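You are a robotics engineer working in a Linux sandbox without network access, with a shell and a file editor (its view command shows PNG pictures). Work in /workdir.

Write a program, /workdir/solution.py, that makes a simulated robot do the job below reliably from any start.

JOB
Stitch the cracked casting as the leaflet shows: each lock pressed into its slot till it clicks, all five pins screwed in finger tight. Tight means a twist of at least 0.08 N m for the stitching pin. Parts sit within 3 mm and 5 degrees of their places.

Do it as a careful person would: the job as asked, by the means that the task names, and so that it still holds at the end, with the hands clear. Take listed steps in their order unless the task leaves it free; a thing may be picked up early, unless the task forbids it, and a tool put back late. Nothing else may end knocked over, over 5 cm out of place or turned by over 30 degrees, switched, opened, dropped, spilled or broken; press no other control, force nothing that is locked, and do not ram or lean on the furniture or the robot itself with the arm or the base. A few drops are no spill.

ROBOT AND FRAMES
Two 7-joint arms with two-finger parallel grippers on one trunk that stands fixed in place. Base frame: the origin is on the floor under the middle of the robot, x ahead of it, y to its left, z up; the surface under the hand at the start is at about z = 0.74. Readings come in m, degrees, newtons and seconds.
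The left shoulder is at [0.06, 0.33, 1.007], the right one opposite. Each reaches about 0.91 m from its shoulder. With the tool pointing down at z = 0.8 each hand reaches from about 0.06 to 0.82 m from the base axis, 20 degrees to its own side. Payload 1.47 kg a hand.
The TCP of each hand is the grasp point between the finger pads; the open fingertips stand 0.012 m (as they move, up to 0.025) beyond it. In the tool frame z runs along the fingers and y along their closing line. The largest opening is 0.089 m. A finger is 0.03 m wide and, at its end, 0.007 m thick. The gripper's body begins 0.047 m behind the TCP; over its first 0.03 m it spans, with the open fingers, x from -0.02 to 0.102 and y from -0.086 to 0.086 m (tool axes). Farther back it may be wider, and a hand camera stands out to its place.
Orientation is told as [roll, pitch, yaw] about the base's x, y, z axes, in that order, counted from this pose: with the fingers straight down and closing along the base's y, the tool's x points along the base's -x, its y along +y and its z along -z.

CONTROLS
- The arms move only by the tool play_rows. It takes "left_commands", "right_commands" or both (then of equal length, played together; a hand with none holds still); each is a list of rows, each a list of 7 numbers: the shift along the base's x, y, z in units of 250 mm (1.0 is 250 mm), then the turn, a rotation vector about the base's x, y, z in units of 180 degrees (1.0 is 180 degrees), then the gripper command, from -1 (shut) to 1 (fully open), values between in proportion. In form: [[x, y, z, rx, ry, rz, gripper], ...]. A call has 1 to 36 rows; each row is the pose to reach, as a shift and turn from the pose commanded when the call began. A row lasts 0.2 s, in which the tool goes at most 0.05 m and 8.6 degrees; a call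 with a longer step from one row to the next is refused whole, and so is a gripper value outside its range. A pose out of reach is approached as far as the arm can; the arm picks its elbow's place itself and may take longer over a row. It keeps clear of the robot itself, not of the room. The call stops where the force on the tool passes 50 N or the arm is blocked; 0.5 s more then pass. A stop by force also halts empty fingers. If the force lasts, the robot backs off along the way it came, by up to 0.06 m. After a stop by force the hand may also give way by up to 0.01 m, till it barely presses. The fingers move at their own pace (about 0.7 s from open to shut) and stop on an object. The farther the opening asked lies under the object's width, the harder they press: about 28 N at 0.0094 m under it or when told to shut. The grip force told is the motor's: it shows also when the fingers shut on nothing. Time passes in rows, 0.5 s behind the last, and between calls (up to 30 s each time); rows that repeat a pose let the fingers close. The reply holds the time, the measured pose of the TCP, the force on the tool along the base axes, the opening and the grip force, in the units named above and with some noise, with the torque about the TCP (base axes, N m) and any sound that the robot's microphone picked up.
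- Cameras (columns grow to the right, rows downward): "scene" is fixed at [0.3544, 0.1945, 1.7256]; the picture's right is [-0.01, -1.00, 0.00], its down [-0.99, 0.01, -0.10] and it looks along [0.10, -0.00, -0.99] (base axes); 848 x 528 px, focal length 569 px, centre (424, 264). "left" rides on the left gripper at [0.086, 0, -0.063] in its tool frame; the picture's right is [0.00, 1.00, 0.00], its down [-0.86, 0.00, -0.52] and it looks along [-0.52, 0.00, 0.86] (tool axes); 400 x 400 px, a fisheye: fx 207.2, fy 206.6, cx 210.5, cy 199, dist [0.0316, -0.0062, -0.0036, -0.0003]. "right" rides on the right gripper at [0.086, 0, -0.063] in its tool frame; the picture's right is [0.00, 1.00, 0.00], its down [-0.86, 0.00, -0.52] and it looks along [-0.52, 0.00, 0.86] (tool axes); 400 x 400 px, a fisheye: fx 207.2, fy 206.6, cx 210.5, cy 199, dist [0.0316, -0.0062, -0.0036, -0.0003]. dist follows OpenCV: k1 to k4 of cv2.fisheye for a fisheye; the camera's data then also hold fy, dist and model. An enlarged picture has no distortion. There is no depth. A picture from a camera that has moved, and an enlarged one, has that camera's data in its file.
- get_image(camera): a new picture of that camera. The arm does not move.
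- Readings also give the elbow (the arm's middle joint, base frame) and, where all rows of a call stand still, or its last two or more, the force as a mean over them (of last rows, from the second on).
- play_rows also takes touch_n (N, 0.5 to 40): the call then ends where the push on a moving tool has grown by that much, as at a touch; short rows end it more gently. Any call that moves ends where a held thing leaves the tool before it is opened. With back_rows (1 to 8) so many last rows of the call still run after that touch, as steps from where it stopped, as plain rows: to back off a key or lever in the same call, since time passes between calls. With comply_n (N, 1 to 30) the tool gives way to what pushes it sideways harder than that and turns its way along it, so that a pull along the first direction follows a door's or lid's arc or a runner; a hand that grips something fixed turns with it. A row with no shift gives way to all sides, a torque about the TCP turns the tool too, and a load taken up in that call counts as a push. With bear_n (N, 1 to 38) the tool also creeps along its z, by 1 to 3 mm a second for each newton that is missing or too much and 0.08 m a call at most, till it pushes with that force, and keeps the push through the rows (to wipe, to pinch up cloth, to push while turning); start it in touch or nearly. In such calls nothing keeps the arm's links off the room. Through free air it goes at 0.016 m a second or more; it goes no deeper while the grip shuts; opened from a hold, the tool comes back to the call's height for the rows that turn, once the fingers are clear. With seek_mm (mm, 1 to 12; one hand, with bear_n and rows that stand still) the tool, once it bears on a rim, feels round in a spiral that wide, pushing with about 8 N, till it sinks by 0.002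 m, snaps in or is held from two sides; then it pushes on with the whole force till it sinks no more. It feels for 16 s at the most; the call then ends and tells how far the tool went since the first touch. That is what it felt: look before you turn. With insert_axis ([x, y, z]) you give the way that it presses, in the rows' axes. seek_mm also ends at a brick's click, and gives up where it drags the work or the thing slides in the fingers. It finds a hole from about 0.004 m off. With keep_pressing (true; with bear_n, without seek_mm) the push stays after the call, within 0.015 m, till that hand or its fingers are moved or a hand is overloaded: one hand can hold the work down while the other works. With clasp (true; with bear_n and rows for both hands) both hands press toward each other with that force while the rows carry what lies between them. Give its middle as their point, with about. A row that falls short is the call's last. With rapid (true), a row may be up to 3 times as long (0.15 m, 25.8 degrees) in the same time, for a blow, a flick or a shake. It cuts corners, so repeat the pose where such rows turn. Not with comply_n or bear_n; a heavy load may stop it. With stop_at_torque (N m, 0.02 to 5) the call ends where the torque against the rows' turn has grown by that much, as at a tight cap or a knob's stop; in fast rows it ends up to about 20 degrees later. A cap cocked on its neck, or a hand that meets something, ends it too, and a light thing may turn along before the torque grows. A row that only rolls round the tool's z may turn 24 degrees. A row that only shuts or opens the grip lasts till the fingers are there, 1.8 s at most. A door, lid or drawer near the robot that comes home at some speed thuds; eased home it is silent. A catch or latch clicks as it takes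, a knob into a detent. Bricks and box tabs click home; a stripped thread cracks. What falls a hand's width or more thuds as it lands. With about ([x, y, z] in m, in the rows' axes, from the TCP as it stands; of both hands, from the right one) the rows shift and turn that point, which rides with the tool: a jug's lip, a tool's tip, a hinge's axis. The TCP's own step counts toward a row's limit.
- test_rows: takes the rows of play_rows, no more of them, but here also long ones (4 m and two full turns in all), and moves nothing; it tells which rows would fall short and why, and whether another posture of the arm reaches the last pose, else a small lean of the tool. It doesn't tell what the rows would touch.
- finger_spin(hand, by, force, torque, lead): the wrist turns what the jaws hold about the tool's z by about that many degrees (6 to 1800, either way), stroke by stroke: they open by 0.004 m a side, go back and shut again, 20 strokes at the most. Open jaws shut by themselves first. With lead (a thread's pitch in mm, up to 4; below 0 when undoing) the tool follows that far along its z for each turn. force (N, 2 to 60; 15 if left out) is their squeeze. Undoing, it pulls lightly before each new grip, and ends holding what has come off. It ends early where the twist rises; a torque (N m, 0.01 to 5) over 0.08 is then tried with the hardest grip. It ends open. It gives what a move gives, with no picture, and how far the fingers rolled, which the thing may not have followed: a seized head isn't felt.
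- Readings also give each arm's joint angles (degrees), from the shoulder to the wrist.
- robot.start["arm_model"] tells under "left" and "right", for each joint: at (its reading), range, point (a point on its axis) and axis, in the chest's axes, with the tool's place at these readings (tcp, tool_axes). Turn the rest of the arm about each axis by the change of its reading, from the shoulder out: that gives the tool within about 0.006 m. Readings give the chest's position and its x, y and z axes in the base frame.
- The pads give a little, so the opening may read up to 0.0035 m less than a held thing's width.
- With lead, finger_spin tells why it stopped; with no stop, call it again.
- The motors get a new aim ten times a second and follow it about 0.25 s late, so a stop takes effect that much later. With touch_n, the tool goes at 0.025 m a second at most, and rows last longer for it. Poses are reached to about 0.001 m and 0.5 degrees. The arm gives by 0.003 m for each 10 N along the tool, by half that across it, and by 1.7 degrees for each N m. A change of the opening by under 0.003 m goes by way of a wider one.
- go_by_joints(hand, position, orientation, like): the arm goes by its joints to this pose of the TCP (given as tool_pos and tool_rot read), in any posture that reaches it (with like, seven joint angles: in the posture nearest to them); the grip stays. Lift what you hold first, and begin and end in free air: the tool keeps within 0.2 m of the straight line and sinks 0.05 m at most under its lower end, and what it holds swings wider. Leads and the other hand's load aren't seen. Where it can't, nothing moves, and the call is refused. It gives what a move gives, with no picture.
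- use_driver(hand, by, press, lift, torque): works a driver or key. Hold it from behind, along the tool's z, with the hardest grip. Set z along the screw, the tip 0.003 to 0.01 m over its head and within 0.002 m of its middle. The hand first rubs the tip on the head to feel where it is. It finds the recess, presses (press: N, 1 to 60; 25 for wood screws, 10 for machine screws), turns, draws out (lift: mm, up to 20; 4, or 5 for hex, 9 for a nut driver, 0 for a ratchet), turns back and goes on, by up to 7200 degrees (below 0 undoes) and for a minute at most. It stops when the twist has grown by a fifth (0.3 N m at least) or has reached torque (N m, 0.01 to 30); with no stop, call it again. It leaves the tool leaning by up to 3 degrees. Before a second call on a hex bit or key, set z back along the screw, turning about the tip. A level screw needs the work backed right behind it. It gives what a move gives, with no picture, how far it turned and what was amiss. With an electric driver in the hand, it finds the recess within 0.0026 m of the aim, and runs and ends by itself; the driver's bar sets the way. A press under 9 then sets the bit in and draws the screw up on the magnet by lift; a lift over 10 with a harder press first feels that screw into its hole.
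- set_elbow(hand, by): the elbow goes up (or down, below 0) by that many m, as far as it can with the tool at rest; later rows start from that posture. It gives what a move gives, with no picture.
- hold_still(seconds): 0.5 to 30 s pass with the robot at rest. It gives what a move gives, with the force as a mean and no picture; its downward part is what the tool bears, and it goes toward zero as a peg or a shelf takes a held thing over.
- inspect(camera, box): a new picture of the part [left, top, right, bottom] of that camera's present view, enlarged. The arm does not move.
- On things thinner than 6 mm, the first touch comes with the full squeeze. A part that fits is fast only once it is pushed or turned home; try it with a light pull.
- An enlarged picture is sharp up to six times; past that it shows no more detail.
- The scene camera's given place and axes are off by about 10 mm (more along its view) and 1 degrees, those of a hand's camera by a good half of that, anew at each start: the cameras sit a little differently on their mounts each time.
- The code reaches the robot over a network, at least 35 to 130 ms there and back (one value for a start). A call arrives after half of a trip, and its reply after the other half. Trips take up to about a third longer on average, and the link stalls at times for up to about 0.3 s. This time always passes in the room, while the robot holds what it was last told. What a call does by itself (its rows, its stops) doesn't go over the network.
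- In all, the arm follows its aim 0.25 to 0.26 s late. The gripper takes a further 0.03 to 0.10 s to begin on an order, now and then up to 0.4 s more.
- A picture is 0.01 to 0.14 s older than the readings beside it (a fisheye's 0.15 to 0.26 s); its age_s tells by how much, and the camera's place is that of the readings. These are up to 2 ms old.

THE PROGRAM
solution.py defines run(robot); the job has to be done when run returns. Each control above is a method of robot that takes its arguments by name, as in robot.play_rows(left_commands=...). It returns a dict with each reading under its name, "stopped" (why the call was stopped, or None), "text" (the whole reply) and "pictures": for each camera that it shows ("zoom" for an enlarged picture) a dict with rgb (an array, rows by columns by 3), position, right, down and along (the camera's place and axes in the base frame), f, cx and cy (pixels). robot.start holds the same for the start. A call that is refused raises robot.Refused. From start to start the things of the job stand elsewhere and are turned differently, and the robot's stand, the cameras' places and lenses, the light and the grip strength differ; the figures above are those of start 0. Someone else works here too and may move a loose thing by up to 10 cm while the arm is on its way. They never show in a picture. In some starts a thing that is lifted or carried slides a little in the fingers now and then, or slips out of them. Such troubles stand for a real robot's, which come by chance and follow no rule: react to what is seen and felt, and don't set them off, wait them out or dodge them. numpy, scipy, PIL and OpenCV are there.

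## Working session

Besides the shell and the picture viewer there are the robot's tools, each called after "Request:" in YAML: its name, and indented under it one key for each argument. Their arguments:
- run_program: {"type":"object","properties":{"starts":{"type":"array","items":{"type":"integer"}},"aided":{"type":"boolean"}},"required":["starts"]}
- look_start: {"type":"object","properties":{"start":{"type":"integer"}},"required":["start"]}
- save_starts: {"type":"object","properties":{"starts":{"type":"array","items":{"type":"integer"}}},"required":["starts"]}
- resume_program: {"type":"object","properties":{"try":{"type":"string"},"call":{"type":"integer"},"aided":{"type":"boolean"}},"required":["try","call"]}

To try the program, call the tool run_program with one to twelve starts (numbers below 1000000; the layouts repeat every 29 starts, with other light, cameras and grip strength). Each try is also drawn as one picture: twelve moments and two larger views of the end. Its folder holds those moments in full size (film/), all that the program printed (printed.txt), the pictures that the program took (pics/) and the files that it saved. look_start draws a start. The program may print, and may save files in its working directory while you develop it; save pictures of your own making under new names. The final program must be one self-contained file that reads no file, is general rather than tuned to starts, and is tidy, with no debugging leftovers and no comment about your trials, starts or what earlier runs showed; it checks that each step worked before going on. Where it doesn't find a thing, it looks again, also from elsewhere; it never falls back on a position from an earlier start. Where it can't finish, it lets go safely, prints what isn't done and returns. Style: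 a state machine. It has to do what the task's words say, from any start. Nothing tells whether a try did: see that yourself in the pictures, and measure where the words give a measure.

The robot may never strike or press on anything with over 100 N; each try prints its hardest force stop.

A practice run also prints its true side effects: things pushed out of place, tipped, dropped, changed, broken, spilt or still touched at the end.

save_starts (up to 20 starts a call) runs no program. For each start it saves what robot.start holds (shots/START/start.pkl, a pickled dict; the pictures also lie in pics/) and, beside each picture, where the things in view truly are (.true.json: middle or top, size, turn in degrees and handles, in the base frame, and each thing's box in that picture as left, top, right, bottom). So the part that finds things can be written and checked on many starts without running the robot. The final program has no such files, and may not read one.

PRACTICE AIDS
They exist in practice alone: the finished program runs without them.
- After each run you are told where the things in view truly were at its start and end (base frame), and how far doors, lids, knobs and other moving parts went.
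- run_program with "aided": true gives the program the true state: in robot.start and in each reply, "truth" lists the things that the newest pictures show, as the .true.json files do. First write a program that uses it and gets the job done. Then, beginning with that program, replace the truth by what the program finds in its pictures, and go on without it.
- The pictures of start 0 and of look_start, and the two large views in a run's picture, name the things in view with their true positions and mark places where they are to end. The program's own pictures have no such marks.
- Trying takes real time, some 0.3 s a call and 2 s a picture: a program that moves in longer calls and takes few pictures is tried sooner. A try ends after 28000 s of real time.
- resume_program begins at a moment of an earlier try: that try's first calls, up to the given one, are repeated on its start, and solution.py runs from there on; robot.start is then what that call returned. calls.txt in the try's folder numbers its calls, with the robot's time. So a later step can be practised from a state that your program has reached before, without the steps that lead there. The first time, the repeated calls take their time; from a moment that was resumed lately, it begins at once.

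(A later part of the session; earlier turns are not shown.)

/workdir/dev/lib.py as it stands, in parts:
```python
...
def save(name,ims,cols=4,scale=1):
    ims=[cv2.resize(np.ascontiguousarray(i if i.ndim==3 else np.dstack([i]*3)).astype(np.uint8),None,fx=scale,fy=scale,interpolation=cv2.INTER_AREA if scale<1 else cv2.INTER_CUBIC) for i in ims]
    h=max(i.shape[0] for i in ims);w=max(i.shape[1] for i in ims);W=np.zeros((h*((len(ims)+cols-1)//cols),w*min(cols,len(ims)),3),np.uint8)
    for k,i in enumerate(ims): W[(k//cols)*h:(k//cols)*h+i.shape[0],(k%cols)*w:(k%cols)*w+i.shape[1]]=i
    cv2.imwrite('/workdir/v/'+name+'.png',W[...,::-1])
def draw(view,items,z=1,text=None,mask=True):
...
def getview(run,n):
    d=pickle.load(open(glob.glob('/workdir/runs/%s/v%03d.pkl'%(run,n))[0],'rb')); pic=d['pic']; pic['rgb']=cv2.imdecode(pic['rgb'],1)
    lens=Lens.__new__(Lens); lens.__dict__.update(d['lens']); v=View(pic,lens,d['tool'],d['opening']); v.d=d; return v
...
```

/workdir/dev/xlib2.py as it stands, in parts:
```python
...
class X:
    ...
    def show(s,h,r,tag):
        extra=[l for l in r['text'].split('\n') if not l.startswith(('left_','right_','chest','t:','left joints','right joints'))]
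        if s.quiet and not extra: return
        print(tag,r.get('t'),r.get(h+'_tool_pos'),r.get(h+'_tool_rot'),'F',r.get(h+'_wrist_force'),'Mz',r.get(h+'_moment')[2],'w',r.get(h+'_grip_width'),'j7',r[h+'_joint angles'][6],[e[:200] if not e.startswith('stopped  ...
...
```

```bash
cd /workdir; python3 dev/brief.py '012*' | cut -c1-330 | awk '{k=$0; sub(/^ *[0-9]+ c[0-9]+/,"",k); if(k==p){n++} else {if(n)print "   (+"n" same)"; n=0; print}; p=k}' | head -120
```

```text
##### 012_start0
 MAKE_ROOM FIND_CASTING CALIBRATE SEARCH
  75 c66 l [l long c1.8 p0 b0] held(0.77|-0.2 -0.2 0.1|-0.0 -0.2 -0.1) snap
 117 c93 l [l long c2.2 p0 b0] held(0.76|-0.1 -0.1 0.1|0.0 -0.2 -0.1) snap
 150 c115 l [l medium c2.0 p0 b0] held(0.79|-0.2 -0.2 0.1|0.0 0.0 -0.3) snap
 194 c139 l [l medium c3.1 p0 b0] <<CARRY: the medium lock has slipped out>> RECOVER SEARCH
 228 c156 l [l medium tilt90.0 c23.3 p0 b0] held(0.98|-0.4 -0.3 0.3|0.0 0.2 -0.2) SET_DOWN SEARCH
 295 c185 l [l medium tilt90.0 c20.5 p0 b0] held(0.97|-0.4 -0.2 0.0|0.0 0.1 -0.0) SET_DOWN SEARCH
 349 c211 l [l medium tilt90.0 c20.5 p0 b0] held(0.97|0.2 -0.4 -0.0|0.0 -0.0 -0.0) SET_DOWN SEARCH
 400 c237 l [l medium tilt90.0 c20.5 p-0 b0] <<PICK: the fingers shut to 0 mm, not on the medium lock>> RECOVER SEARCH
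 440 c255 l [l medium tilt90.0 c20.5 p0 b0] held(0.97|0.2 -0.4 0.1|-0.0 0.1 -0.0) SET_DOWN SEARCH
 496 c283 l [l medium tilt90.0 c20.5 p0 b0] <<PICK: the medium lock has slipped out>> RECOVER SEARCH
 542 c304 l [l medium tilt90.0 c20.5 p0 b0] held(0.98|-0.1 -0.2 0.1|0.0 0.2 -0.0) SET_DOWN SEARCH
 597 c331 l [l medium tilt90.0 c20.5 p0 b0] held(0.98|-0.5 -0.2 0.1|0.0 0.2 0.0) SET_DOWN SEARCH
 653 c361 l [l medium tilt90.0 c20.5 p0 b0] held(0.96|-0.0 -0.3 0.2|-0.0 0.3 0.0) SET_DOWN SEARCH
 712 c391 l [l medium tilt90.0 c20.5 p-0 b0] held(0.97|0.3 -0.3 -0.1|0.0 -0.1 -0.0) SET_DOWN SEARCH
 766 c420 l [l medium tilt90.0 c20.5 p0 b0] held(0.96|-0.2 -0.3 0.1|0.0 0.2 -0.0) SET_DOWN SEARCH
 823 c451 l [l medium tilt90.0 c20.5 p0 b0] held(0.96|-0.4 -0.3 0.1|0.0 0.2 0.0) SET_DOWN SEARCH
 876 c479 l [l medium tilt90.0 c20.5 p0 b0] held(0.98|-0.4 -0.2 0.0|0.0 0.2 0.0) SET_DOWN SEARCH
 934 c507 l [l medium tilt90.0 c20.5 p0 b0] held(0.96|-0.3 -0.2 -0.0|0.0 0.0 -0.0) SET_DOWN SEARCH
 996 c535 l [l medium tilt90.0 c20.5 p0 b0] held(0.96|-0.1 -0.2 -0.0|0.0 -0.0 0.0) SET_DOWN SEARCH
1057 c565 l [l medium tilt90.0 c20.5 p0 b0] held(0.95|-0.2 -0.3 0.1|0.0 0.2 -0.0) SET_DOWN SEARCH
1118 c594 l [l medium tilt90.0 c20.5 p0 b0] held(0.96|-0.3 -0.2 0.1|0.0 0.2 -0.0) SET_DOWN SEARCH
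1177 c621 l [l medium tilt90.0 c20.5 p0 b0] held(0.96|0.1 -0.2 0.1|0.0 0.2 -0.0) SET_DOWN SEARCH
1236 c652 l [l medium tilt90.0 c20.5 p0 b0] held(0.95|-0.1 -0.2 0.1|0.0 0.2 0.0) SET_DOWN SEARCH
1295 c680 l [l medium tilt90.0 c20.5 p0 b0] held(0.95|-0.4 -0.3 -0.1|0.0 -0.0 -0.0) SET_DOWN SEARCH
1355 c709 l [l medium tilt90.0 c20.5 p0 b0] held(0.97|-0.3 -0.2 0.0|0.0 0.1 -0.0) SET_DOWN SEARCH
1412 c737 l [l medium tilt90.0 c20.5 p0 b0] held(0.95|-0.0 -0.3 -0.1|0.0 -0.1 -0.0) SET_DOWN LEAVE <<Not done: medium lock 1, short lock 1, short lock 2, pin 1, pin 2, pin 3, pin 4, pin 5>> end  1468.4 
##### 012_start1
 MAKE_ROOM FIND_CASTING CALIBRATE SEARCH
  99 c92 l [l long c3.8 p0 b0] held(0.76|-0.3 -0.0 -0.2|-0.0 -0.4 0.2) snap
 139 c117 l [l long c5.3 p0 b-10] held(0.85|-1.1 0.1 3.1|0.1 -1.2 0.1) snap
 180 c143 l [l medium c2.4 p0 b0] held(0.84|0.2 0.1 0.3|-0.0 0.2 0.1) snap
 213 c168 l [l medium c2.5 p0 b0] held(0.83|-0.2 0.1 0.1|0.0 0.1 -0.1) snap
 248 c195 l [l short c2.4 p0 b0] held(0.84|-0.3 0.2 0.1|-0.0 0.1 0.1) snap
 293 c217 l [l short c2.6 p0 b0] <<EXAMINE: the short lock is not where it was>> RECOVER
 314 c227 l [l short c2.4 p0 b0] held(0.85|-0.9 0.2 0.1|-0.0 0.1 0.0) SEEK snap
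 378 c252 l [l pin c2.7 p0 b0] held(0.93|-0.2 0.3 -0.0|-0.1 0.0 1.7)
 491 c308 l [l pin c3.9 p0 b0] held(1.00|-0.6 0.2 0.1|-0.0 -0.1 -1.6)
 600 c360 l [l pin c3.9 p0 b0] held(0.93|0.1 -0.2 0.2|0.0 -0.2 0.7)
 708 c412 l [l pin c6.8 p12 b0] held(0.98|-0.3 -0.0 0.1|-0.0 -0.3 0.2) SEEK
 748 c433 l REGRIP
 844 c477 l [l pin c8.8 p35 b-0] held(1.00|-0.1 -0.1 -1.5|-0.2 -12.4 0.3) SEEK <<INSERT: the pin stopped -0.1 mm deep>> held(0.98|-0.1 0.1 -0.1|0.6 -0.0 -0.5) SEEK <<INSERT: the pin stopped 0.7 mm deep>> held(0.95|-0.2 0.1 -0.1|-0.2 -0.0 0.2) SEEK
 940 c515 l REGRIP <<REGRIP: pin 5 does not show in its seat>> RECOVER
 946 c519 l REGRIP <<REGRIP: pin 5 does not show in its seat>> RECOVER SEARCH
 954 c532 l [l pin tilt85.0 c30.0 p-12 b-10] <<EXAMINE: the pin is not where it was>> RECOVER SEARCH
 980 c546 l [l pin tilt54.2 c6.2 p0 b0] <<EXAMINE: the pin is not where it was>> RECOVER SEARCH
1066 c612 l [l pin tilt85.0 c30.2 p-12 b-10] <<EXAMINE: the pin here is not to be taken now>> RECOVER
1080 c621 l SEARCH
1140 c667 l [l pin tilt85.0 c30.2 p-12 b-10] <<EXAMINE: the pin is not where it was>> RECOVER SEARCH
1166 c685 l [l pin tilt54.2 c6.3 p0 b0] <<EXAMINE: the pin is not where it was>> RECOVER SEARCH
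1251 c750 l [l pin tilt85.0 c30.3 p-12 b-10] <<EXAMINE: the pin is not where it was>> RECOVER SEARCH
1274 c765 l [l pin tilt54.2 c6.3 p0 b0] <<EXAMINE: the pin is not where it was>> RECOVER SEARCH
1356 c830 l [l pin tilt85.0 c30.0 p-12 b-10] <<EXAMINE: the pin is not where it was>> RECOVER SEARCH
1379 c848 l [l pin tilt85.0 c30.4 p-12 b-10] <<EXAMINE: the pin is not where it was>> RECOVER SEARCH
1404 c863 l [l pin tilt54.2 c6.4 p0 b0] <<EXAMINE: the pin is not where it was>> RECOVER SEARCH <<SEARCH: the left hand has no clear way to [ 0.403 -0.173  0.93 ]>> RECOVER SEARCH <<SEARCH: the left hand has no clear way to [ 0.403 -0.173  0.93 ]>> RECOVER SEARCH <<SEARCH: the left hand has no clear way to [ 0.403 -0.173  0.93 ]
##### 012_start27
 MAKE_ROOM FIND_CASTING CALIBRATE SEARCH
  73 c63 l [l long c1.9 p0 b0] <<PICK: the fingers shut to 0 mm, not on the long lock>> RECOVER SEARCH
  92 c77 l [l long c2.0 p0 b0] held(0.78|-0.4 -0.0 0.0|0.0 -0.4 -0.1) SEEK snap
 144 c100 l [l long c5.3 p0 b10] held(0.79|-0.8 -0.1 -0.3|-0.0 -0.8 0.1) SEEK snap
 184 c122 l [l medium c2.2 p0 b0] held(0.76|-0.5 -0.1 -0.0|0.0 -0.1 -0.1) snap
 220 c148 l [l medium c2.2 p0 b0] held(0.78|-0.4 -0.0 -0.0|0.0 -0.1 0.0) snap
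 252 c172 l [l short c2.1 p0 b0] held(0.84|-0.3 0.1 0.1|-0.0 0.0 0.0) snap
 286 c195 l [l short c2.6 p0 b0] held(0.87|-0.5 -0.1 0.2|0.0 0.1 -0.0) SEEK snap
 321 c219 l [l pin c2.9 p0 b0] held(1.00|-0.4 -0.6 0.1|0.0 -0.2 -1.6) SEEK <<VERIFY: pin 1 is not fast yet, 4.1 mm over its place>> RECOVER
 452 c272 l REGRIP <<REGRIP: pin 1 does not show in its seat>> RECOVER
 458 c276 l REGRIP <<REGRIP: pin 1 does not show in its seat>> RECOVER SEARCH
 478 c299 l [l pin c2.2 p0 b0] <<EXAMINE: the pin is not where it was>> RECOVER SEARCH
   (+2 same)
 601 c381 l [l pin c3.0 p0 b0] <<EXAMINE: the pin is not where it was>> RECOVER SEARCH
 644 c410 l [l pin c2.2 p0 b0] <<EXAMINE: the pin is not where it was>> RECOVER SEARCH
 686 c438 l [l pin c3.0 p0 b0] <<EXAMINE: the pin is not where it was>> RECOVER SEARCH
 727 c463 l [l pin c2.2 p0 b0] <<EXAMINE: the pin is not where it was>> RECOVER SEARCH
   (+7 same)
1074 c674 l [l pin c3.0 p0 b0] <<EXAMINE: the pin is not where it was>> RECOVER SEARCH
1104 c695 l [l pin c2.0 p0 b0] <<EXAMINE: the pin is not where it was>> RECOVER SEARCH
1147 c721 l [l pin c3.0 p0 b0] <<EXAMINE: the pin is not where it was>> RECOVER SEARCH
1191 c746 l [l pin c2.2 p0 b0] <<EXAMINE: the pin is not where it was>> RECOVER SEARCH
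1220 c768 l [l pin c2.8 p0 b0] <<EXAMINE: the pin is not where it was>> RECOVER SEARCH
1248 c787 l [l pin c2.0 p0 b0] <<EXAMINE: the pin is not where it was>> RECOVER SEARCH
1291 c814 l [l pin c2.2 p0 b0] <<EXAMINE: the pin is not where it was>> RECOVER SEARCH
1333 c841 l [l pin c3.0 p0 b0] <<EXAMINE: the pin is not where it was>> RECOVER SEARCH
1377 c867 l [l pin c2.2 p0 b0] <<EXAMINE: the pin is not where it was>> RECOVER SEARCH
   (+2 same)
1499 c944 l [l pin c3.0 p0 b0] <<EXAMINE: the pin is not where it was>> LEAVE <<Not done: pin 1, pin 2, pin 3, pin 4, pin 5>> end  1529.8 
##### 012_start3
 MAKE_ROOM FIND_CASTING CALIBRATE SEARCH
  72 c62 l [l long c2.1 p0 b0] held(0.75|0.5 -0.0 0.1|-0.0 -0.2 -0.1) snap
 108 c84 l [l long c2.3 p0 b0] held(0.71|0.3 -0.1 0.4|-0.0 0.3 0.2) SEEK snap
 148 c108 l [l medium c1.4 p0 b0] held(0.78|0.0 -0.1 0.2|-0.0 0.2 0.0) snap
 178 c131 l [l medium c1.9 p0 b0] held(0.80|-0.2 -0.1 0.2|-0.0 0.2 0.0) snap
 212 c155 l [l short c2.1 p0 b0] held(0.72|-0.3 -0.1 0.1|0.0 0.0 -0.0) snap
 246 c178 l [l short c2.0 p0 b0] held(0.73|-0.6 -0.0 0.1|0.0 0.0 -0.1) snap
 282 c204 l [l pin c4.0 p0 b0] held(0.88|-0.2 -0.2 0.1|0.0 -0.2 0.2) SEEK
 393 c255 l [l pin c3.8 p0 b0] held(0.99|-0.2 -0.4 0.2|0.0 -0.3 -0.3)
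 502 c308 l [l pin c5.5 p0 b0] held(0.89|0.3 -0.4 0.1|0.0 -0.2 0.4)
 609 c357 l [l pin c7.4 p12 b0] held(1.00|0.3 -0.3 0.2|-0.0 -0.3 0.2)
 637 c375 l REGRIP
 731 c419 l CALIBRATE <<CALIBRATE: the right camera's views of the casting do not agree>> RECOVER CALIBRATE <<CALIBRATE: the right camera's views of the casting do not agree>> RECOVER CALIBRATE <<CALIBRATE: the right camera's views of the casting do not agree>> RECOVER CALIBRATE <<CALIBRATE: the right camera's views of the casti
```

```bash
cd /workdir; grep "refit_casting\|locate_seated" runs/012_start27/log.txt | head -16 | cut -c1-170; awk '$1>=330 && $1<=460' runs/012_start27/log.txt | cut -c1-330 | sed 's/; the commanded pose.*//' | grep -v "hold_"
```

```text
  111.0    refit_casting ([-0.02, 0.12, 0.0], np.float64(-0.03)) 0.0s
  144.1    locate_seated ('long lock (0.5302 0.1414 0.7655|0.0 0.0 0.2) like 0.94 sup 0.86', 'TRUE long s err [0.2 0.4 0.5] yaw 90.0 tilt 0') 0.1s
  163.1    refit_casting ([-0.33, 0.03, 0.0], np.float64(0.01)) 0.0s
  183.8    locate_seated ('long lock (0.5282 0.1830 0.7660|0.0 0.0 0.0) like 0.93 sup 0.88', 'TRUE long s err [0.2 0.  1. ] yaw 90.0 tilt 0') 0.1s
  203.2    refit_casting ([-0.1, 0.11, 0.0], np.float64(-0.01)) 0.0s
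  220.4    locate_seated ('medium lock (0.5212 0.2251 0.7655|0.0 0.0 -0.2) like 0.92 sup 0.97', 'TRUE medium err [0.2 0.1 0.5] yaw -90.0 tilt 0') 0.1s
  235.9    refit_casting ([-0.21, 0.22, 0.0], np.float64(0.06)) 0.0s
  252.1    locate_seated ('medium lock (0.5432 0.0993 0.7653|0.0 0.0 0.2) like 0.92 sup 0.96', 'TRUE medium err [0.2 0.3 0.3] yaw -90.0 tilt 0') 0.1s
  270.9    refit_casting ([0.05, -0.23, 0.0], np.float64(-0.02)) 0.0s
  285.5    locate_seated ('short lock (0.5361 0.0154 0.7653|0.0 0.0 -0.3) like 0.87 sup 0.97', 'TRUE short  err [0.1 0.4 0.3] yaw 89.0 tilt 0') 0.1s
  303.7    refit_casting ([0.12, 0.2, 0.0], np.float64(0.01)) 0.0s
  320.7    locate_seated ('short lock (0.5381 0.0572 0.7652|0.0 0.0 0.1) like 0.88 sup 1.00', 'TRUE short  err [0.1 0.2 0.2] yaw 90.0 tilt 0') 0.1s
  351.1    refit_casting ([-0.1, 0.3, 0.0], np.float64(0.01)) 0.0s
  452.4    locate_seated ('pin (0.5248 0.2038 0.7874|0.0 0.0 36.8) like 1.00 sup 0.83', 'TRUE stitch err [ 2.8 -1.2  4.7] yaw 69.0 tilt 0') 0.2s
  458.3    locate_seated ('pin (0.5250 0.2042 0.7851|0.0 0.0 30.7) like 0.85 sup 0.38', 'TRUE stitch err [ 3.  -0.8  2.4] yaw 69.0 tilt 0') 0.3s
  462.1    locate_seated ('pin (0.5250 0.2041 0.7860|0.0 0.0 39.9) like 0.83 sup 0.28', 'TRUE stitch err [ 3.  -0.9  3.2] yaw 69.0 tilt 0') 0.3s
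  336.2    221 l play_ 5  [0.3725, -0.0312, 0.8562] [-0.1, 0.0, 156.6] w 0.028 F [0.9, -0.1, 0.7] Mz 0.0 j7 30/26 
  338.3    look 44 call 224 [ 0.372 -0.033  0.759]
  338.3    locate ('pin (0.3728 -0.0327 0.7709|0.0 0.0 -22.6) like 0.91 sup 1.00', 'TRUE stitch err [-0.2  0.3  0.2] yaw 7.0 tilt 0') 0.2s
  338.3    grip left pin (0.3728 -0.0327 0.7709|0.0 0.0 -22.6) like 0.91 sup 1.00 cost 2.9 width 0.0125 open 0.029 pitch 0 bank 0 held [ 0.   0.  20.9] cpu 1.4
  338.3 == PICK left call 224 done 6
  343.1    225 l play_ 14 {'touch_n': 6} [0.3743, -0.0331, 0.792] [-0.2, 0.2, 157.4] w 0.028 F [-0.2, 0.3, -0.8] Mz 0.01 j7 34/27 
  343.9    226 l play_ 1  [0.3726, -0.0336, 0.7922] [-0.1, 0.2, 157.4] w 0.028 F [-0.3, -0.2, -0.2] Mz 0.01 j7 34/27 
  345.0    227 l play_ 1  [0.3726, -0.0335, 0.7922] [0.2, -0.2, 157.4] w 0.0132 F [0.3, -0.4, -0.5] Mz -0.01 j7 33/27 
  346.5    228 l play_ 4  [0.3723, -0.0329, 0.858] [0.2, 0.0, 157.4] w 0.0132 F [-0.1, -0.2, 1.1] Mz -0.01 j7 30/27 
  346.5 == CARRY left call 228 done 6
  349.0    230 l play_ 9  [0.5263, 0.2043, 0.8356] [0.2, 0.0, -140.1] w 0.0132 F [-0.5, -0.2, -0.1] Mz -0.02 j7 55/55 
  349.0    place pin 1 cost 1.5 (0.5250 0.2042 0.8135|180.0 0.0 40.0)
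  349.0 == ALIGN left call 230 done 6
  351.1    look 45 call 233 [0.526 0.204 0.792]
  351.1    locate_held ('pin (0.5253 0.2042 0.8141|-0.1 0.1 41.5) like 0.96 sup 1.00', 'moved', [-0.4, -0.6, 0.1], [0.0, -0.2, -1.6], 'TRUE stitch err [-0.7  0.1 -0.7] yaw 69.0 tilt 1') 0.1s
  351.1    refit_casting ([-0.1, 0.3, 0.0], np.float64(0.01)) 0.0s
  351.1    place pin 1 cost 1.3 (0.5257 0.2041 0.8136|180.0 -0.0 38.4)
  351.1 == INSERT left call 233 done 6
  352.5    234 l play_ 3 {'touch_n': 5} [0.5246, 0.2043, 0.8219] [0.1, 0.0, -141.4] w 0.0132 F [0.6, -0.8, -0.9] Mz 0.0 j7 54/54 
  353.3    235 l play_ 1  [0.5259, 0.2046, 0.8221] [0.1, 0.0, -141.3] w 0.0132 F [-0.6, 0.4, -0.5] Mz -0.04 j7 54/54 
  355.7    236 l play_ 12 {'touch_n': 4} [0.526, 0.2045, 0.8175] [0.1, 0.0, -141.3] w 0.0132 F [0.9, -0.5, 0.9] Mz 0.0 j7 54/54 ["stopped in row 9 (left hand): the force on the tool changed by as much as was asked
  373.2    237 l play_ 3 {'bear_n': 8, 'seek_mm': 4, 'insert_axis': [0.0, 0.0, -1.0]} [0.5224, 0.2044, 0.8127] [0.3, 1.7, -141.7] w 0.0128 F [-3.2, 1.5, 15.5] Mz 0.02 j7 56/54 ['the left tool went since the first touch: [-0.0028, -0.0001, -0.0006]']
  373.2 == SCREW left call 237 done 6
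  375.8    238 l play_ 10 {'stop_at_torque': 0.06} [0.5229, 0.2045, 0.8113] [0.0, 0.8, -2.3] w 0.0128 F [-3.2, 2.0, 15.2] Mz 0.03 j7 -156/-167 
  377.2    239 l play_ 1  [0.5228, 0.2045, 0.8113] [0.0, 0.8, -2.3] w 0.0239 F [0.8, 0.1, 0.3] Mz 0.01 j7 -156/-167 
  380.6    240 l play_ 14  [0.52, 0.2041, 0.803] [-0.4, 1.1, -62.4] w 0.0239 F [-0.1, 0.2, -0.1] Mz 0.02 j7 130/133 
  381.9    241 l play_ 1  [0.5221, 0.2057, 0.8035] [-0.1, 1.0, -62.3] w 0.0129 F [2.8, 2.1, -0.4] Mz 0.02 j7 130/133 
  385.1    242 l play_ 13 {'stop_at_torque': 0.06} [0.5216, 0.2046, 0.8023] [-0.3, 1.2, 2.3] w 0.0129 F [3.0, 0.7, -0.8] Mz -0.02 j7 -152/-163 
  386.1    243 l play_ 1  [0.52, 0.2039, 0.8029] [-0.3, 1.2, 2.3] w 0.0238 F [0.1, 0.6, 0.3] Mz -0.03 j7 -152/-163 
  389.4    244 l play_ 14  [0.5198, 0.2044, 0.8025] [-0.3, 1.0, -57.4] w 0.0238 F [-0.7, 0.5, 0.5] Mz 0.02 j7 134/138 
  390.6    245 l play_ 1  [0.5221, 0.2055, 0.8032] [0.0, 0.9, -57.3] w 0.0129 F [3.8, 2.1, -0.3] Mz -0.01 j7 135/138 
  394.0    246 l play_ 14 {'stop_at_torque': 0.06} [0.5218, 0.2046, 0.802] [-0.3, 1.1, 3.1] w 0.0129 F [4.1, -0.1, -0.4] Mz 0.01 j7 -151/-162 
  395.0    247 l play_ 1  [0.5204, 0.2043, 0.8016] [-0.3, 1.1, 2.8] w 0.0236 F [0.9, 0.8, -0.8] Mz -0.03 j7 -151/-162 
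  398.3    248 l play_ 14  [0.5208, 0.2047, 0.8015] [-0.3, 1.1, -57.0] w 0.0236 F [-0.7, -0.3, -0.3] Mz 0.0 j7 135/138 
  399.3    249 l play_ 1  [0.5221, 0.2055, 0.8018] [-0.1, 1.1, -56.9] w 0.013 F [3.4, 2.4, -0.2] Mz 0.0 j7 135/139 
  402.7    250 l play_ 14 {'stop_at_torque': 0.06} [0.5212, 0.2047, 0.8006] [-0.3, 1.3, 3.1] w 0.013 F [4.1, 0.1, 0.1] Mz 0.0 j7 -151/-162 
  404.1    251 l play_ 1  [0.5212, 0.2047, 0.8006] [-0.3, 1.4, 3.0] w 0.0234 F [0.1, 0.2, -0.6] Mz -0.01 j7 -151/-162 
  407.4    252 l play_ 14  [0.5199, 0.2044, 0.802] [-0.2, 0.9, -56.9] w 0.0234 F [0.0, -0.4, 0.0] Mz 0.0 j7 135/139 
  408.4    253 l play_ 1  [0.5217, 0.2056, 0.8021] [0.0, 0.9, -56.8] w 0.0127 F [2.4, 1.8, 0.2] Mz -0.01 j7 135/139 
  411.8    254 l play_ 14 {'stop_at_torque': 0.06} [0.5211, 0.2047, 0.8008] [-0.3, 1.0, 3.1] w 0.0127 F [2.6, -0.1, -0.1] Mz 0.02 j7 -151/-162 
  412.7    255 l play_ 1  [0.5203, 0.2045, 0.802] [-0.3, 1.0, 3.1] w 0.0244 F [0.0, 0.0, -0.9] Mz 0.01 j7 -151/-162 
  416.1    256 l play_ 14  [0.5205, 0.205, 0.8027] [-0.3, 1.0, -56.7] w 0.0244 F [-0.8, -0.3, 0.0] Mz 0.01 j7 135/139 
  417.1    257 l play_ 1  [0.5217, 0.2055, 0.8029] [-0.1, 0.9, -56.7] w 0.0129 F [3.0, 1.7, 0.8] Mz -0.01 j7 135/139 
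  420.5    258 l play_ 14 {'stop_at_torque': 0.06} [0.5212, 0.2045, 0.8017] [-0.3, 1.0, 3.3] w 0.0129 F [3.3, 0.4, -0.4] Mz -0.01 j7 -151/-162 
  421.4    259 l play_ 1  [0.5201, 0.204, 0.8023] [-0.3, 1.0, 3.1] w 0.0239 F [-0.3, 0.4, -0.5] Mz 0.0 j7 -151/-162 
  424.8    260 l play_ 14  [0.5198, 0.204, 0.8019] [-0.1, 1.3, -56.5] w 0.0239 F [0.0, 1.0, 0.0] Mz -0.01 j7 136/139 
  426.0    261 l play_ 1  [0.5216, 0.2051, 0.8021] [0.2, 1.3, -56.4] w 0.0133 F [2.3, 1.3, 0.1] Mz 0.01 j7 136/139 
  429.3    262 l play_ 14 {'stop_at_torque': 0.06} [0.5214, 0.2049, 0.8007] [-0.3, 1.0, 3.5] w 0.0129 F [2.8, 0.3, -0.5] Mz -0.01 j7 -151/-162 
  430.3    263 l play_ 1  [0.5205, 0.2044, 0.8022] [-0.3, 1.0, 3.0] w 0.0241 F [0.2, -0.1, -0.2] Mz 0.0 j7 -151/-162 
  433.9    264 l play_ 14  [0.52, 0.2037, 0.8021] [-0.3, 1.1, -56.6] w 0.0241 F [0.0, 0.0, 0.6] Mz -0.01 j7 135/139 
  434.8    265 l play_ 1  [0.5221, 0.2048, 0.8023] [-0.1, 1.0, -56.5] w 0.0132 F [2.4, 0.6, -0.6] Mz -0.01 j7 135/139 
  436.9    266 l play_ 14 {'stop_at_torque': 0.06} [0.5218, 0.2045, 0.802] [-0.3, 1.5, 170.4] w 0.0132 F [-1.4, 0.3, 0.9] Mz -0.09 j7 8/6 ['stopped in row 8 (left hand): the torque grew by the amount asked
  437.9    267 l play_ 1  [0.523, 0.2048, 0.8019] [0.1, 1.7, 170.4] w 0.0237 F [-0.5, 0.0, 1.1] Mz 0.01 j7 8/6 
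  449.2    268 l finge  {'by': 360, 'lead': 1.5, 'torque': 0.15} [0.5229, 0.2043, 0.8017] [-0.1, 1.5, 158.2] w 0.02 F [0.3, -0.9, 0.6] Mz 0.02 j7 -4/-7 ['fingers rolled: 2.0', 'strokes: 2', 'stopped: the twist at the wrist rose to the torque asked for']
  450.1    269 l play_ 1  [0.5229, 0.2043, 0.8017] [-0.1, 1.5, 158.2] w 0.026 F [0.7, -0.4, -0.2] Mz 0.01 j7 -4/-7 
  451.3    270 l play_ 3  [0.5227, 0.2044, 0.857] [-0.1, 1.6, 158.2] w 0.026 F [0.0, -0.3, -0.1] Mz -0.03 j7 -5/-7 
  451.3 == VERIFY left call 270 done 6
  452.4    look 46 call 272 [0.525 0.204 0.778]
  452.4    locate_seated ('pin (0.5248 0.2038 0.7874|0.0 0.0 36.8) like 1.00 sup 0.83', 'TRUE stitch err [ 2.8 -1.2  4.7] yaw 69.0 tilt 0') 0.2s
  452.4 !!! VERIFY: pin 1 is not fast yet, 4.1 mm over its place
  452.4 == RECOVER left call 272 done 6
  452.4 == CHOOSE left call 272 done 6
  452.4 == REGRIP left call 272 done 6
  457.2    274 l play_ 19  [0.5247, 0.2041, 0.8681] [-0.2, 0.1, -60.1] w 0.0301 F [-0.2, -0.3, -0.2] Mz 0.02 j7 134/135 
  458.3    look 47 call 276 [0.525 0.204 0.778]
  458.3    locate_seated ('pin (0.5250 0.2042 0.7851|0.0 0.0 30.7) like 0.85 sup 0.38', 'TRUE stitch err [ 3.  -0.8  2.4] yaw 69.0 tilt 0') 0.3s
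  458.3 !!! REGRIP: pin 1 does not show in its seat
  458.3 == RECOVER left call 276 done 6
  458.3 == CHOOSE left call 276 done 6
  458.3 == REGRIP left call 276 done 6
```

```bash
cd /workdir; grep -h seek_mm runs/012_*/log.txt | cut -c1-260 | sed "s/{'bear.*1.0\]}//"; awk '$1>=462 && $1<=530' runs/012_start27/log.txt | cut -c1-230 | grep -v "hold_\|play_"
```

```text
  365.7    244 l play_ 3  [0.6442, 0.1579, 0.7913] [0.2, 0.6, -178.6] w 0.0099 F [1.5, -3.2, 6.2] Mz -0.03 j7 -11/18 ['the left tool went since the first touch: [-0.001, 0.0011, 0.0001]']
  745.6    431 l play_ 3  [0.6399, 0.1821, 0.813] [0.6, 12.0, 119.8] w 0.0131 F [-1.4, 1.1, 1.1] Mz 0.02 j7 -86/-50 ['the left tool went since the first touch: [-0.0016, 0.0004, -0.0046]', 'stopped in
  889.2    498 l play_ 3  [0.6263, 0.1466, 0.8117] [-0.6, 47.9, 138.5] w 0.0126 F [-1.0, 1.9, 7.6] Mz -0.01 j7 -115/-33 ['the left tool went since the first touch: [0.0013, 0.0001, -0.0003]']
  912.6    505 l play_ 3  [0.625, 0.145, 0.811] [0.3, 48.0, 137.5] w 0.0126 F [0.1, 1.7, 8.2] Mz 0.04 j7 -114/-35 ['the left tool went since the first touch: [0.0005, -0.0012, -0.0006]']
  937.3    513 l play_ 3  [0.6257, 0.1465, 0.8047] [-0.3, 47.9, 140.4] w 0.0126 F [-0.7, 1.4, 6.8] Mz -0.03 j7 -112/-30 ['the left tool went since the first touch: [0.0002, 0.0003, -0.0067]']
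  133.5    93 l play_ 3  [0.5293, 0.1415, 0.7911] [0.4, -0.1, -179.4] w 0.01 F [-3.7, -1.4, 14.0] Mz 0.05 j7 21/22 ['the left tool went since the first touch: [-0.0009, 0.0005, 0.0]']
  173.0    114 l play_ 3  [0.5282, 0.1835, 0.7911] [-0.1, -0.4, 179.9] w 0.0103 F [-0.5, -0.1, -0.5] Mz 0.04 j7 17/17 ['the left tool went since the first touch: [0.0001, 0.0004, -0.004]', 'stopped in
  311.1    212 l play_ 3  [0.5378, 0.0575, 0.7912] [0.1, 0.1, 180.0] w 0.0101 F [1.7, -0.9, 1.4] Mz 0.0 j7 34/30 ['the left tool went since the first touch: [-0.0014, 0.0008, -0.0053]', 'stopped in ro
  373.2    237 l play_ 3  [0.5224, 0.2044, 0.8127] [0.3, 1.7, -141.7] w 0.0128 F [-3.2, 1.5, 15.5] Mz 0.02 j7 56/54 ['the left tool went since the first touch: [-0.0028, -0.0001, -0.0006]']
  138.6    101 l play_ 3  [0.6286, 0.1334, 0.7913] [-0.1, -0.6, 179.7] w 0.0098 F [-1.3, 1.0, 0.7] Mz 0.0 j7 21/19 ['the left tool went since the first touch: [-0.0005, 0.0006, -0.0044]', 'stopped in 
  314.1    220 l play_ 3  [0.6255, 0.1547, 0.8126] [0.0, -0.8, -140.3] w 0.0134 F [-0.3, -0.9, -0.1] Mz 0.05 j7 55/57 ['the left tool went since the first touch: [-0.0012, -0.0001, -0.0043]', 'stopped
  462.1    look 48 call 280 [0.525 0.204 0.778]
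  462.1    locate_seated ('pin (0.5250 0.2041 0.7860|0.0 0.0 39.9) like 0.83 sup 0.28', 'TRUE stitch err [ 3.  -0.9  3.2] yaw 69.0 tilt 0') 0.3s
  462.1 !!! REGRIP: pin 1 does not show in its seat
  462.1 == RECOVER left call 280 done 6
  462.1 == SEARCH left call 280 done 6
  466.3    look 49 call 285 None
  466.3    look 50 call 286 [ 0.583 -0.083  0.755]
  466.3    locate (None, '') 0.2s
  466.3    look 51 call 287 [ 0.54  -0.066  0.755]
  466.3    locate (None, '') 0.3s
  466.3    look 52 call 288 [ 0.475 -0.042  0.755]
  466.3    locate (None, '') 0.2s
  466.3    look 53 call 289 [ 0.447 -0.035  0.755]
  466.3    locate (None, '') 0.2s
  466.3    look 54 call 290 [0.535 0.029 0.755]
  466.3    locate ('pin (0.5243 0.0182 0.7951|26.6 -14.5 -129.2) like 0.21 sup 0.37', 'TRUE short  err [-9.3 -3.1 19.9] yaw 90.0 tilt 0') 0.2s
  466.3    look 55 call 291 [0.31  0.09  0.755]
  466.3    locate ('pin (0.3153 0.0973 0.7598|54.2 -25.1 158.4) like -0.03 sup 0.10', 'TRUE stitch err [-113.9  -40.5   -5.4] yaw 69.0 tilt 0') 0.3s
  466.3    look 56 call 292 [0.301 0.144 0.755]
  466.3    locate ('pin (0.3086 0.1483 0.7598|58.0 0.0 99.5) like 0.11 sup 0.16', 'TRUE stitch err [-124.2   16.6   -5.4] yaw 69.0 tilt 0') 0.3s
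  466.3    look 57 call 293 [0.525 0.202 0.755]
  466.3    locate ('pin (0.5226 0.2044 0.7973|0.0 0.0 -10.0) like 0.96 sup 0.50', 'TRUE stitch err [ 0.6 -0.6 14.5] yaw 69.0 tilt 0') 0.4s
  478.1    look 58 call 297 None
  478.1    look 59 call 298 [0.297 0.138 0.755]
  478.1    locate ('pin (0.3092 0.1508 0.7598|54.2 -25.1 114.4) like 0.37 sup 0.26', 'TRUE stitch err [-123.6   19.6   -5.4] yaw 69.0 tilt 0') 0.6s
  478.1    look 60 call 299 [0.523 0.204 0.755]
  478.1    locate ('pin (0.5226 0.2050 0.7973|0.0 0.0 -18.0) like 1.00 sup 0.56', 'TRUE stitch err [ 0.6  0.  14.5] yaw 69.0 tilt 0') 0.3s
  478.1    map casting (0.5320 0.1202 0.7663|0.0 0.0 -0.0) leaflet (0.6920 0.1362 0.7400|0.0 0.0 0.0) rack (0.5079 -0.0958 0.7490|0.0 0.0 162.0) mat ('(0.5960 0.1422 0.7400|0.0 0.0 -0.0)', array([0.3  , 0.374, 0.   ])) missing []
  478.1 == CHOOSE left call 299 done 6
  478.1    grip left pin (0.5226 0.2050 0.7973|0.0 0.0 -18.0) like 1.00 sup 0.56 cost 2.2 width 0.0125 open 0.029 pitch 0 bank 0 held [ 0.   0.  20.9] cpu 9.7
  478.1 == EXAMINE left call 299 done 6
  493.4    look 61 call 303 [0.523 0.205 0.786]
  493.4    locate ('pin (0.5166 0.1985 0.7973|0.0 0.0 -2.1) like 0.66 sup 0.40', 'TRUE stitch err [-5.4 -6.5 14.5] yaw 69.0 tilt 0') 0.3s
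  497.0    look 62 call 308 [0.523 0.205 0.786]
  497.0    locate ('pin (0.5208 0.2034 0.7862|54.2 -25.1 -39.8) like 0.67 sup 0.28', 'TRUE stitch err [7.1 3.9 9. ] yaw 69.0 tilt 0') 0.5s
  497.0 !!! EXAMINE: the pin is not where it was
  497.0 == RECOVER left call 308 done 6
  497.0 == SEARCH left call 308 done 6
  505.6    look 63 call 312 None
  505.6    look 64 call 313 [ 0.577 -0.08   0.755]
  505.6    locate (None, '') 0.3s
  505.6    look 65 call 314 [ 0.554 -0.073  0.755]
  505.6    locate (None, '') 0.3s
  505.6    look 66 call 315 [ 0.536 -0.065  0.755]
  505.6    locate (None, '') 0.3s
  505.6    look 67 call 316 [ 0.474 -0.042  0.755]
  505.6    locate (None, '') 0.3s
  505.6    look 68 call 317 [0.534 0.031 0.755]
  505.6    locate ('pin (0.5238 0.0183 0.7951|26.6 -14.5 -128.5) like 0.40 sup 0.41', 'TRUE short  err [-9.8 -3.  19.9] yaw 90.0 tilt 0') 0.3s
  505.6    look 69 call 318 [0.309 0.091 0.755]
  505.6    locate (None, '') 0.2s
  505.6    look 70 call 319 [0.301 0.145 0.755]
  505.6    locate ('pin (0.3149 0.1492 0.7689|26.6 -14.5 118.9) like 0.14 sup 0.22', 'TRUE stitch err [-113.9   19.    -0.3] yaw 69.0 tilt 0') 0.2s
  505.6    look 71 call 320 [0.523 0.204 0.755]
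  505.6    locate ('pin (0.5238 0.2023 0.7951|26.6 -14.5 -119.6) like 0.64 sup 0.32', 'TRUE stitch err [ 5.1 -7.5 13.9] yaw 69.0 tilt 0') 0.4s
  518.2    look 72 call 325 None
  518.2    look 73 call 326 [0.298 0.137 0.755]
  518.2    locate ('pin (0.3091 0.1516 0.7598|54.2 -25.1 114.4) like 0.34 sup 0.25', 'TRUE stitch err [-123.8   20.3   -5.4] yaw 69.0 tilt 0') 0.4s
  518.2    look 74 call 327 [0.523 0.204 0.755]
  518.2    locate ('pin (0.5222 0.2049 0.7973|0.0 0.0 -15.6) like 0.99 sup 0.61', 'TRUE stitch err [ 0.2 -0.1 14.5] yaw 69.0 tilt 0') 0.3s
  518.2    map casting (0.5320 0.1202 0.7663|0.0 0.0 -0.0) leaflet (0.6920 0.1362 0.7400|0.0 0.0 0.0) rack (0.5079 -0.0958 0.7490|0.0 0.0 162.0) mat ('(0.5960 0.1422 0.7400|0.0 0.0 -0.0)', array([0.3  , 0.374, 0.   ])) missing []
  518.2 == CHOOSE left call 327 done 6
  518.2    grip left pin (0.5222 0.2049 0.7973|0.0 0.0 -15.6) like 0.99 sup 0.61 cost 2.2 width 0.0125 open 0.029 pitch 0 bank 0 held [ 0.   0.  20.9] cpu 10.2
  518.2 == EXAMINE left call 327 done 6
```

```bash
cd /workdir; awk '$1>=844 && $1<=985' runs/012_start1/log.txt | cut -c1-250 | sed 's/; the commanded pose.*//; s/(left hand): the force on the tool changed.*//' | grep -v "hold_\|refit\| map "
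```

```text
  848.1    479 l play_ 9  [0.757, -0.0485, 0.8534] [0.0, 35.0, 126.4] w 0.028 F [-0.7, 1.0, 0.2] Mz -0.02 j7 -65/-30 
  850.3    look 82 call 482 [ 0.765 -0.059  0.759]
  850.3    locate ('pin (0.7645 -0.0584 0.7710|0.0 0.0 8.5) like 0.80 sup 0.71', 'TRUE stitch err [-0.5  0.6  0.3] yaw -83.0 tilt 0') 0.2s
  850.3    grip left pin (0.7645 -0.0584 0.7710|0.0 0.0 8.5) like 0.80 sup 0.71 cost 8.8 width 0.0125 open 0.029 pitch 35 bank -0 held [ 0.   0.  20.9] cpu 1.8
  850.3 == PICK left call 482 done 10
  855.5    483 l play_ 14 {'touch_n': 6} [0.7579, -0.0493, 0.7874] [-0.4, 34.9, 128.0] w 0.028 F [0.2, 0.3, -0.1] Mz 0.01 j7 -66/-28 
  856.3    484 l play_ 1  [0.7562, -0.0499, 0.7885] [0.1, 35.2, 128.8] w 0.028 F [1.1, 0.0, 0.0] Mz 0.01 j7 -66/-27 
  857.1    485 l play_ 1  [0.7572, -0.0485, 0.7894] [0.1, 35.2, 128.8] w 0.028 F [-0.2, 0.2, 0.3] Mz -0.01 j7 -66/-28 
  858.3    486 l play_ 1  [0.7575, -0.048, 0.7897] [0.2, 34.9, 128.5] w 0.0131 F [1.0, 0.0, 0.1] Mz -0.05 j7 -66/-28 
  859.7    487 l play_ 4  [0.7569, -0.049, 0.8545] [0.3, 34.8, 128.5] w 0.0131 F [-0.4, 0.1, 0.0] Mz 0.01 j7 -62/-28 
  859.7 == CARRY left call 487 done 10
  862.4    489 l play_ 6  [0.6263, 0.1431, 0.8336] [-0.1, 35.0, 140.0] w 0.0131 F [-0.3, 0.4, 0.4] Mz 0.03 j7 -91/-28 
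  862.4    place pin 5 cost 5.4 (0.6263 0.1443 0.8108|180.0 -35.0 -40.0)
  862.4 == ALIGN left call 489 done 10
  863.5    look 83 call 491 [0.636 0.135 0.793]
  863.5    locate_held ('pin (0.6352 0.1358 0.8160|10.9 6.1 20.3) like 0.72 sup 1.00', 'moved', [-0.1, -0.1, -1.5], [-0.2, -12.4, 0.3], 'TRUE stitch err [-2.8  2.4  0.5] yaw -72.0 tilt 2') 0.7s
  863.5    place pin 5 cost 5.5 (0.6242 0.1457 0.8067|179.9 -47.4 -39.7)
  863.5 == INSERT left call 491 done 10
  866.5    492 l play_ 4 {'touch_n': 5} [0.6253, 0.1467, 0.8136] [0.2, 47.7, 140.5] w 0.0131 F [0.0, -0.5, -0.1] Mz 0.0 j7 -115/-31 
  867.3    493 l play_ 1  [0.6233, 0.1452, 0.8149] [0.3, 47.2, 140.6] w 0.0131 F [0.6, -0.2, -0.7] Mz 0.0 j7 -114/-30 
  868.1    494 l play_ 1  [0.6245, 0.1446, 0.8145] [-0.5, 47.6, 140.1] w 0.0131 F [-0.2, 0.0, -0.2] Mz 0.0 j7 -115/-30 
  868.9    495 l play_ 1  [0.6231, 0.1448, 0.8139] [0.4, 47.2, 140.1] w 0.0131 F [0.2, 0.7, -0.4] Mz 0.01 j7 -115/-31 
  869.7    496 l play_ 1  [0.6237, 0.1461, 0.8142] [0.2, 47.7, 140.5] w 0.0131 F [-0.4, -1.0, 0.1] Mz -0.02 j7 -115/-31 
  872.1    497 l play_ 11 {'touch_n': 4} [0.6243, 0.1469, 0.8122] [0.2, 48.0, 140.5] w 0.0131 F [-1.3, 0.4, 0.7] Mz 0.02 j7 -116/-31 ["stopped in row 9 
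  889.2    498 l play_ 3 {'bear_n': 8, 'seek_mm': 4, 'insert_axis': [0.0, 0.0, -1.0]} [0.6263, 0.1466, 0.8117] [-0.6, 47.9, 138.5] w 0.0126 F [-1.0, 1.9, 7.6] Mz -0.01 j7 -115/-33 ['the left tool went since the first touch: [0.0013, 0.0001, -0.0003]'
  889.2 !!! INSERT: the pin stopped -0.1 mm deep
  890.4    499 l play_ 3  [0.625, 0.1443, 0.8166] [-0.3, 47.4, 138.4] w 0.0126 F [0.7, 0.0, -0.3] Mz 0.0 j7 -114/-33 
  890.4 == ALIGN left call 499 done 10
  891.5    look 84 call 501 [0.636 0.135 0.78 ]
  891.5    locate_held ('pin (0.6363 0.1346 0.8017|0.2 -0.2 19.2) like 0.97 sup 0.98', 'moved', [-0.1, 0.1, -0.1], [0.6, -0.0, -0.5], 'TRUE stitch err [-2.7  3.7 -0. ] yaw -73.0 tilt 15') 0.1s
  891.5    place pin 5 cost 5.5 (0.6245 0.1459 0.8068|179.9 -47.4 -40.4)
  891.5 == INSERT left call 501 done 10
  892.6    502 l play_ 1 {'touch_n': 5} [0.6236, 0.1461, 0.8155] [0.2, 47.5, 139.7] w 0.0126 F [0.6, 0.2, 0.4] Mz 0.01 j7 -114/-32 
  893.4    503 l play_ 1  [0.6247, 0.1457, 0.8145] [0.2, 47.5, 139.7] w 0.0126 F [0.4, -0.2, -0.9] Mz 0.01 j7 -113/-32 
  895.5    504 l play_ 11 {'touch_n': 4} [0.6246, 0.1457, 0.8118] [0.2, 47.9, 139.6] w 0.0126 F [-0.9, 0.4, 1.3] Mz 0.01 j7 -114/-32 ["stopped in row 7 
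  912.6    505 l play_ 3 {'bear_n': 8, 'seek_mm': 4, 'insert_axis': [0.0, 0.0, -1.0]} [0.625, 0.145, 0.811] [0.3, 48.0, 137.5] w 0.0126 F [0.1, 1.7, 8.2] Mz 0.04 j7 -114/-35 ['the left tool went since the first touch: [0.0005, -0.0012, -0.0006]']
  912.6 !!! INSERT: the pin stopped 0.7 mm deep
  914.1    506 l play_ 3  [0.6221, 0.1437, 0.8171] [0.4, 47.5, 138.5] w 0.0126 F [-0.3, -0.8, 0.0] Mz 0.02 j7 -112/-33 
  914.1 == ALIGN left call 506 done 10
  915.2    look 85 call 508 [0.633 0.134 0.781]
  915.2    locate_held ('pin (0.6331 0.1338 0.8024|-0.1 0.1 18.4) like 0.97 sup 0.95', 'moved', [-0.2, 0.1, -0.1], [-0.2, -0.0, 0.2], 'TRUE stitch err [-3.9  3.8 -0.4] yaw -73.0 tilt 18') 0.1s
  915.2    place pin 5 cost 5.5 (0.6246 0.1457 0.8066|179.9 -47.4 -40.1)
  915.2 == INSERT left call 508 done 10
  916.2    509 l play_ 1 {'touch_n': 5} [0.6246, 0.1454, 0.815] [0.4, 47.5, 139.9] w 0.0126 F [-0.7, -0.2, -0.2] Mz 0.04 j7 -112/-32 
  917.1    510 l play_ 1  [0.6249, 0.1459, 0.814] [-0.4, 47.4, 139.8] w 0.0126 F [0.1, 0.3, 0.6] Mz 0.01 j7 -112/-31 
  918.0    511 l play_ 1  [0.625, 0.1457, 0.8152] [-0.4, 47.4, 139.8] w 0.0126 F [-1.0, 0.5, 0.3] Mz -0.03 j7 -112/-31 
  920.0    512 l play_ 12 {'touch_n': 4} [0.6258, 0.146, 0.8114] [-0.4, 47.4, 139.8] w 0.0126 F [0.6, 0.7, 0.8] Mz 0.01 j7 -112/-31 ["stopped in row 7 
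  937.3    513 l play_ 3 {'bear_n': 8, 'seek_mm': 4, 'insert_axis': [0.0, 0.0, -1.0]} [0.6257, 0.1465, 0.8047] [-0.3, 47.9, 140.4] w 0.0126 F [-0.7, 1.4, 6.8] Mz -0.03 j7 -112/-30 ['the left tool went since the first touch: [0.0002, 0.0003, -0.0067]'
  938.7    514 l play_ 1  [0.6256, 0.1467, 0.8047] [0.0, 48.0, 140.4] w 0.0228 F [0.6, 0.1, -0.3] Mz 0.04 j7 -112/-31 
  939.9    515 l play_ 3  [0.626, 0.1466, 0.8401] [0.1, 47.5, 140.6] w 0.0228 F [-0.4, -0.1, 0.2] Mz 0.02 j7 -108/-30 
  939.9 == CHOOSE left call 515 done 10
  939.9 == REGRIP left call 515 done 10
  945.1    517 l play_ 21  [0.6358, 0.1356, 0.8696] [0.2, -0.1, -74.8] w 0.0297 F [0.3, -0.2, 0.7] Mz 0.03 j7 91/124 
  946.2    look 86 call 519 [0.636 0.136 0.778]
  946.2    locate_seated ('pin (0.6359 0.1362 0.7848|0.0 0.0 30.8) like 0.52 sup 0.18', 'TRUE stitch err [-11.1   3.2   1.1] yaw -60.0 tilt 90') 0.3s
  946.2 !!! REGRIP: pin 5 does not show in its seat
  946.2 == RECOVER left call 519 done 10
  946.2 == CHOOSE left call 519 done 10
  946.2 == REGRIP left call 519 done 10
  949.3    521 l play_ 9  [0.6355, 0.1351, 0.8673] [-0.1, 0.1, -135.4] w 0.0297 F [0.4, 0.1, -0.2] Mz 0.0 j7 33/63 
  950.4    look 87 call 523 [0.636 0.136 0.778]
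  950.4    locate_seated ('pin (0.6360 0.1361 0.7855|0.0 0.0 3.4) like 0.29 sup 0.17', 'TRUE stitch err [-11.    3.1   1.7] yaw -60.0 tilt 90') 0.4s
  950.4 !!! REGRIP: pin 5 does not show in its seat
  950.4 == RECOVER left call 523 done 10
  950.4 == SEARCH left call 523 done 10
  953.1    525 l play_ 7  [0.6346, 0.0616, 0.9282] [0.2, 9.9, -89.8] w 0.0888 F [0.5, -0.2, -0.3] Mz 0.0 j7 92/119 
  954.2    look 88 call 527 None
  954.2    look 89 call 528 [ 0.561 -0.12   0.755]
  954.2    locate (None, '') 0.2s
  954.2    look 90 call 529 [ 0.407 -0.091  0.755]
  954.2    locate ('pin (0.4093 -0.0901 0.7599|54.2 -25.1 145.3) like 0.61 sup 0.46', 'TRUE short  err [-234.5 -211.3  -11.4] yaw 90.0 tilt 0') 0.4s
  954.2    look 91 call 530 [0.404 0.078 0.755]
  954.2    locate ('pin (0.3785 0.0904 0.7598|54.2 -25.1 -65.6) like 0.24 sup 0.05', 'TRUE short  err [-247.6  -23.3  -11.4] yaw 90.0 tilt 0') 0.5s
  954.2    look 92 call 531 [0.406 0.122 0.755]
  954.2    locate ('pin (0.4001 0.0985 0.7470|85.0 0.0 -1.8) like 0.32 sup 0.25', 'TRUE short  err [-235.5   -4.8  -19. ] yaw 90.0 tilt 0') 0.5s
  954.2    look 93 call 532 [0.647 0.133 0.755]
  954.2    locate ('pin (0.6370 0.1402 0.7731|85.0 0.0 -127.9) like 0.97 sup 0.59', 'TRUE stitch err [-0.7  0.   0.1] yaw -60.0 tilt 90') 0.5s
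  954.2 == CHOOSE left call 532 done 10
  954.2    grip left pin (0.6370 0.1402 0.7731|85.0 0.0 -127.9) like 0.97 sup 0.59 cost 30.0 width 0.0138 open 0.022 pitch -12 bank -10 held [11.4  0.4 22.9] cpu 3.9
  954.2 == EXAMINE left call 532 done 10
  967.9    534 l play_ 18  [0.6234, 0.1331, 0.8634] [-10.2, -12.0, 144.3] w 0.0217 F [-0.5, -0.5, 0.3] Mz 0.0 j7 -36/-13 
  969.0    look 94 call 536 [0.646 0.133 0.772]
  969.0    locate ('pin (0.6496 0.1281 0.7950|30.0 0.0 -120.3) like 0.64 sup 0.39', 'TRUE stitch err [ 7.7 -7.9 12.8] yaw -60.0 tilt 90') 0.4s
  970.6    538 l play_ 2  [0.5924, 0.0951, 0.8736] [-10.3, -11.9, 144.4] w 0.0217 F [-0.4, 0.7, -0.5] Mz -0.02 j7 -32/-9 
  972.8    look 95 call 541 [0.646 0.133 0.772]
  972.8    locate ('pin (0.6539 0.1247 0.7731|85.0 0.0 59.2) like 0.78 sup 0.32', 'TRUE stitch err [-3.2 -2.3  0.1] yaw -60.0 tilt 90') 1.0s
  972.8 !!! EXAMINE: the pin is not where it was
  972.8 == RECOVER left call 541 done 10
  972.8 == SEARCH left call 541 done 10
  978.6    543 l play_ 18  [0.6458, 0.0578, 0.931] [0.1, 10.3, -89.7] w 0.0883 F [0.0, 0.7, -0.2] Mz -0.01 j7 94/119 
  979.7    look 96 call 545 None
  979.7    look 97 call 546 [ 0.413 -0.101  0.755]
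  979.7    locate ('pin (0.4101 -0.0921 0.7599|54.2 -25.1 148.3) like 0.53 sup 0.50', 'TRUE short  err [-233.4 -213.7  -11.4] yaw 90.0 tilt 0') 0.3s
  979.7 == CHOOSE left call 546 done 10
  979.7    grip left pin (0.4101 -0.0921 0.7599|54.2 -25.1 148.3) like 0.53 sup 0.50 cost 6.2 width 0.0138 open 0.030 pitch 0 bank 0 held [ 0.   0.  20.9] cpu 6.0
  979.7 == EXAMINE left call 546 done 10
```

```bash
cd /workdir; cat > dev/show.py <<'E'
from lib import *
# python3 show.py run cols scale n n n
run=sys.argv[1]; ims=[]
for n in sys.argv[4:]:
    v=getview(run,int(n)); ims.append(draw(v,[],1,text=n))
save('a',ims,int(sys.argv[2]),float(sys.argv[3]))
E
cd dev; python3 show.py 012_start1 3 1 83 84 93 94 95 97
```

```text
(no output)
```

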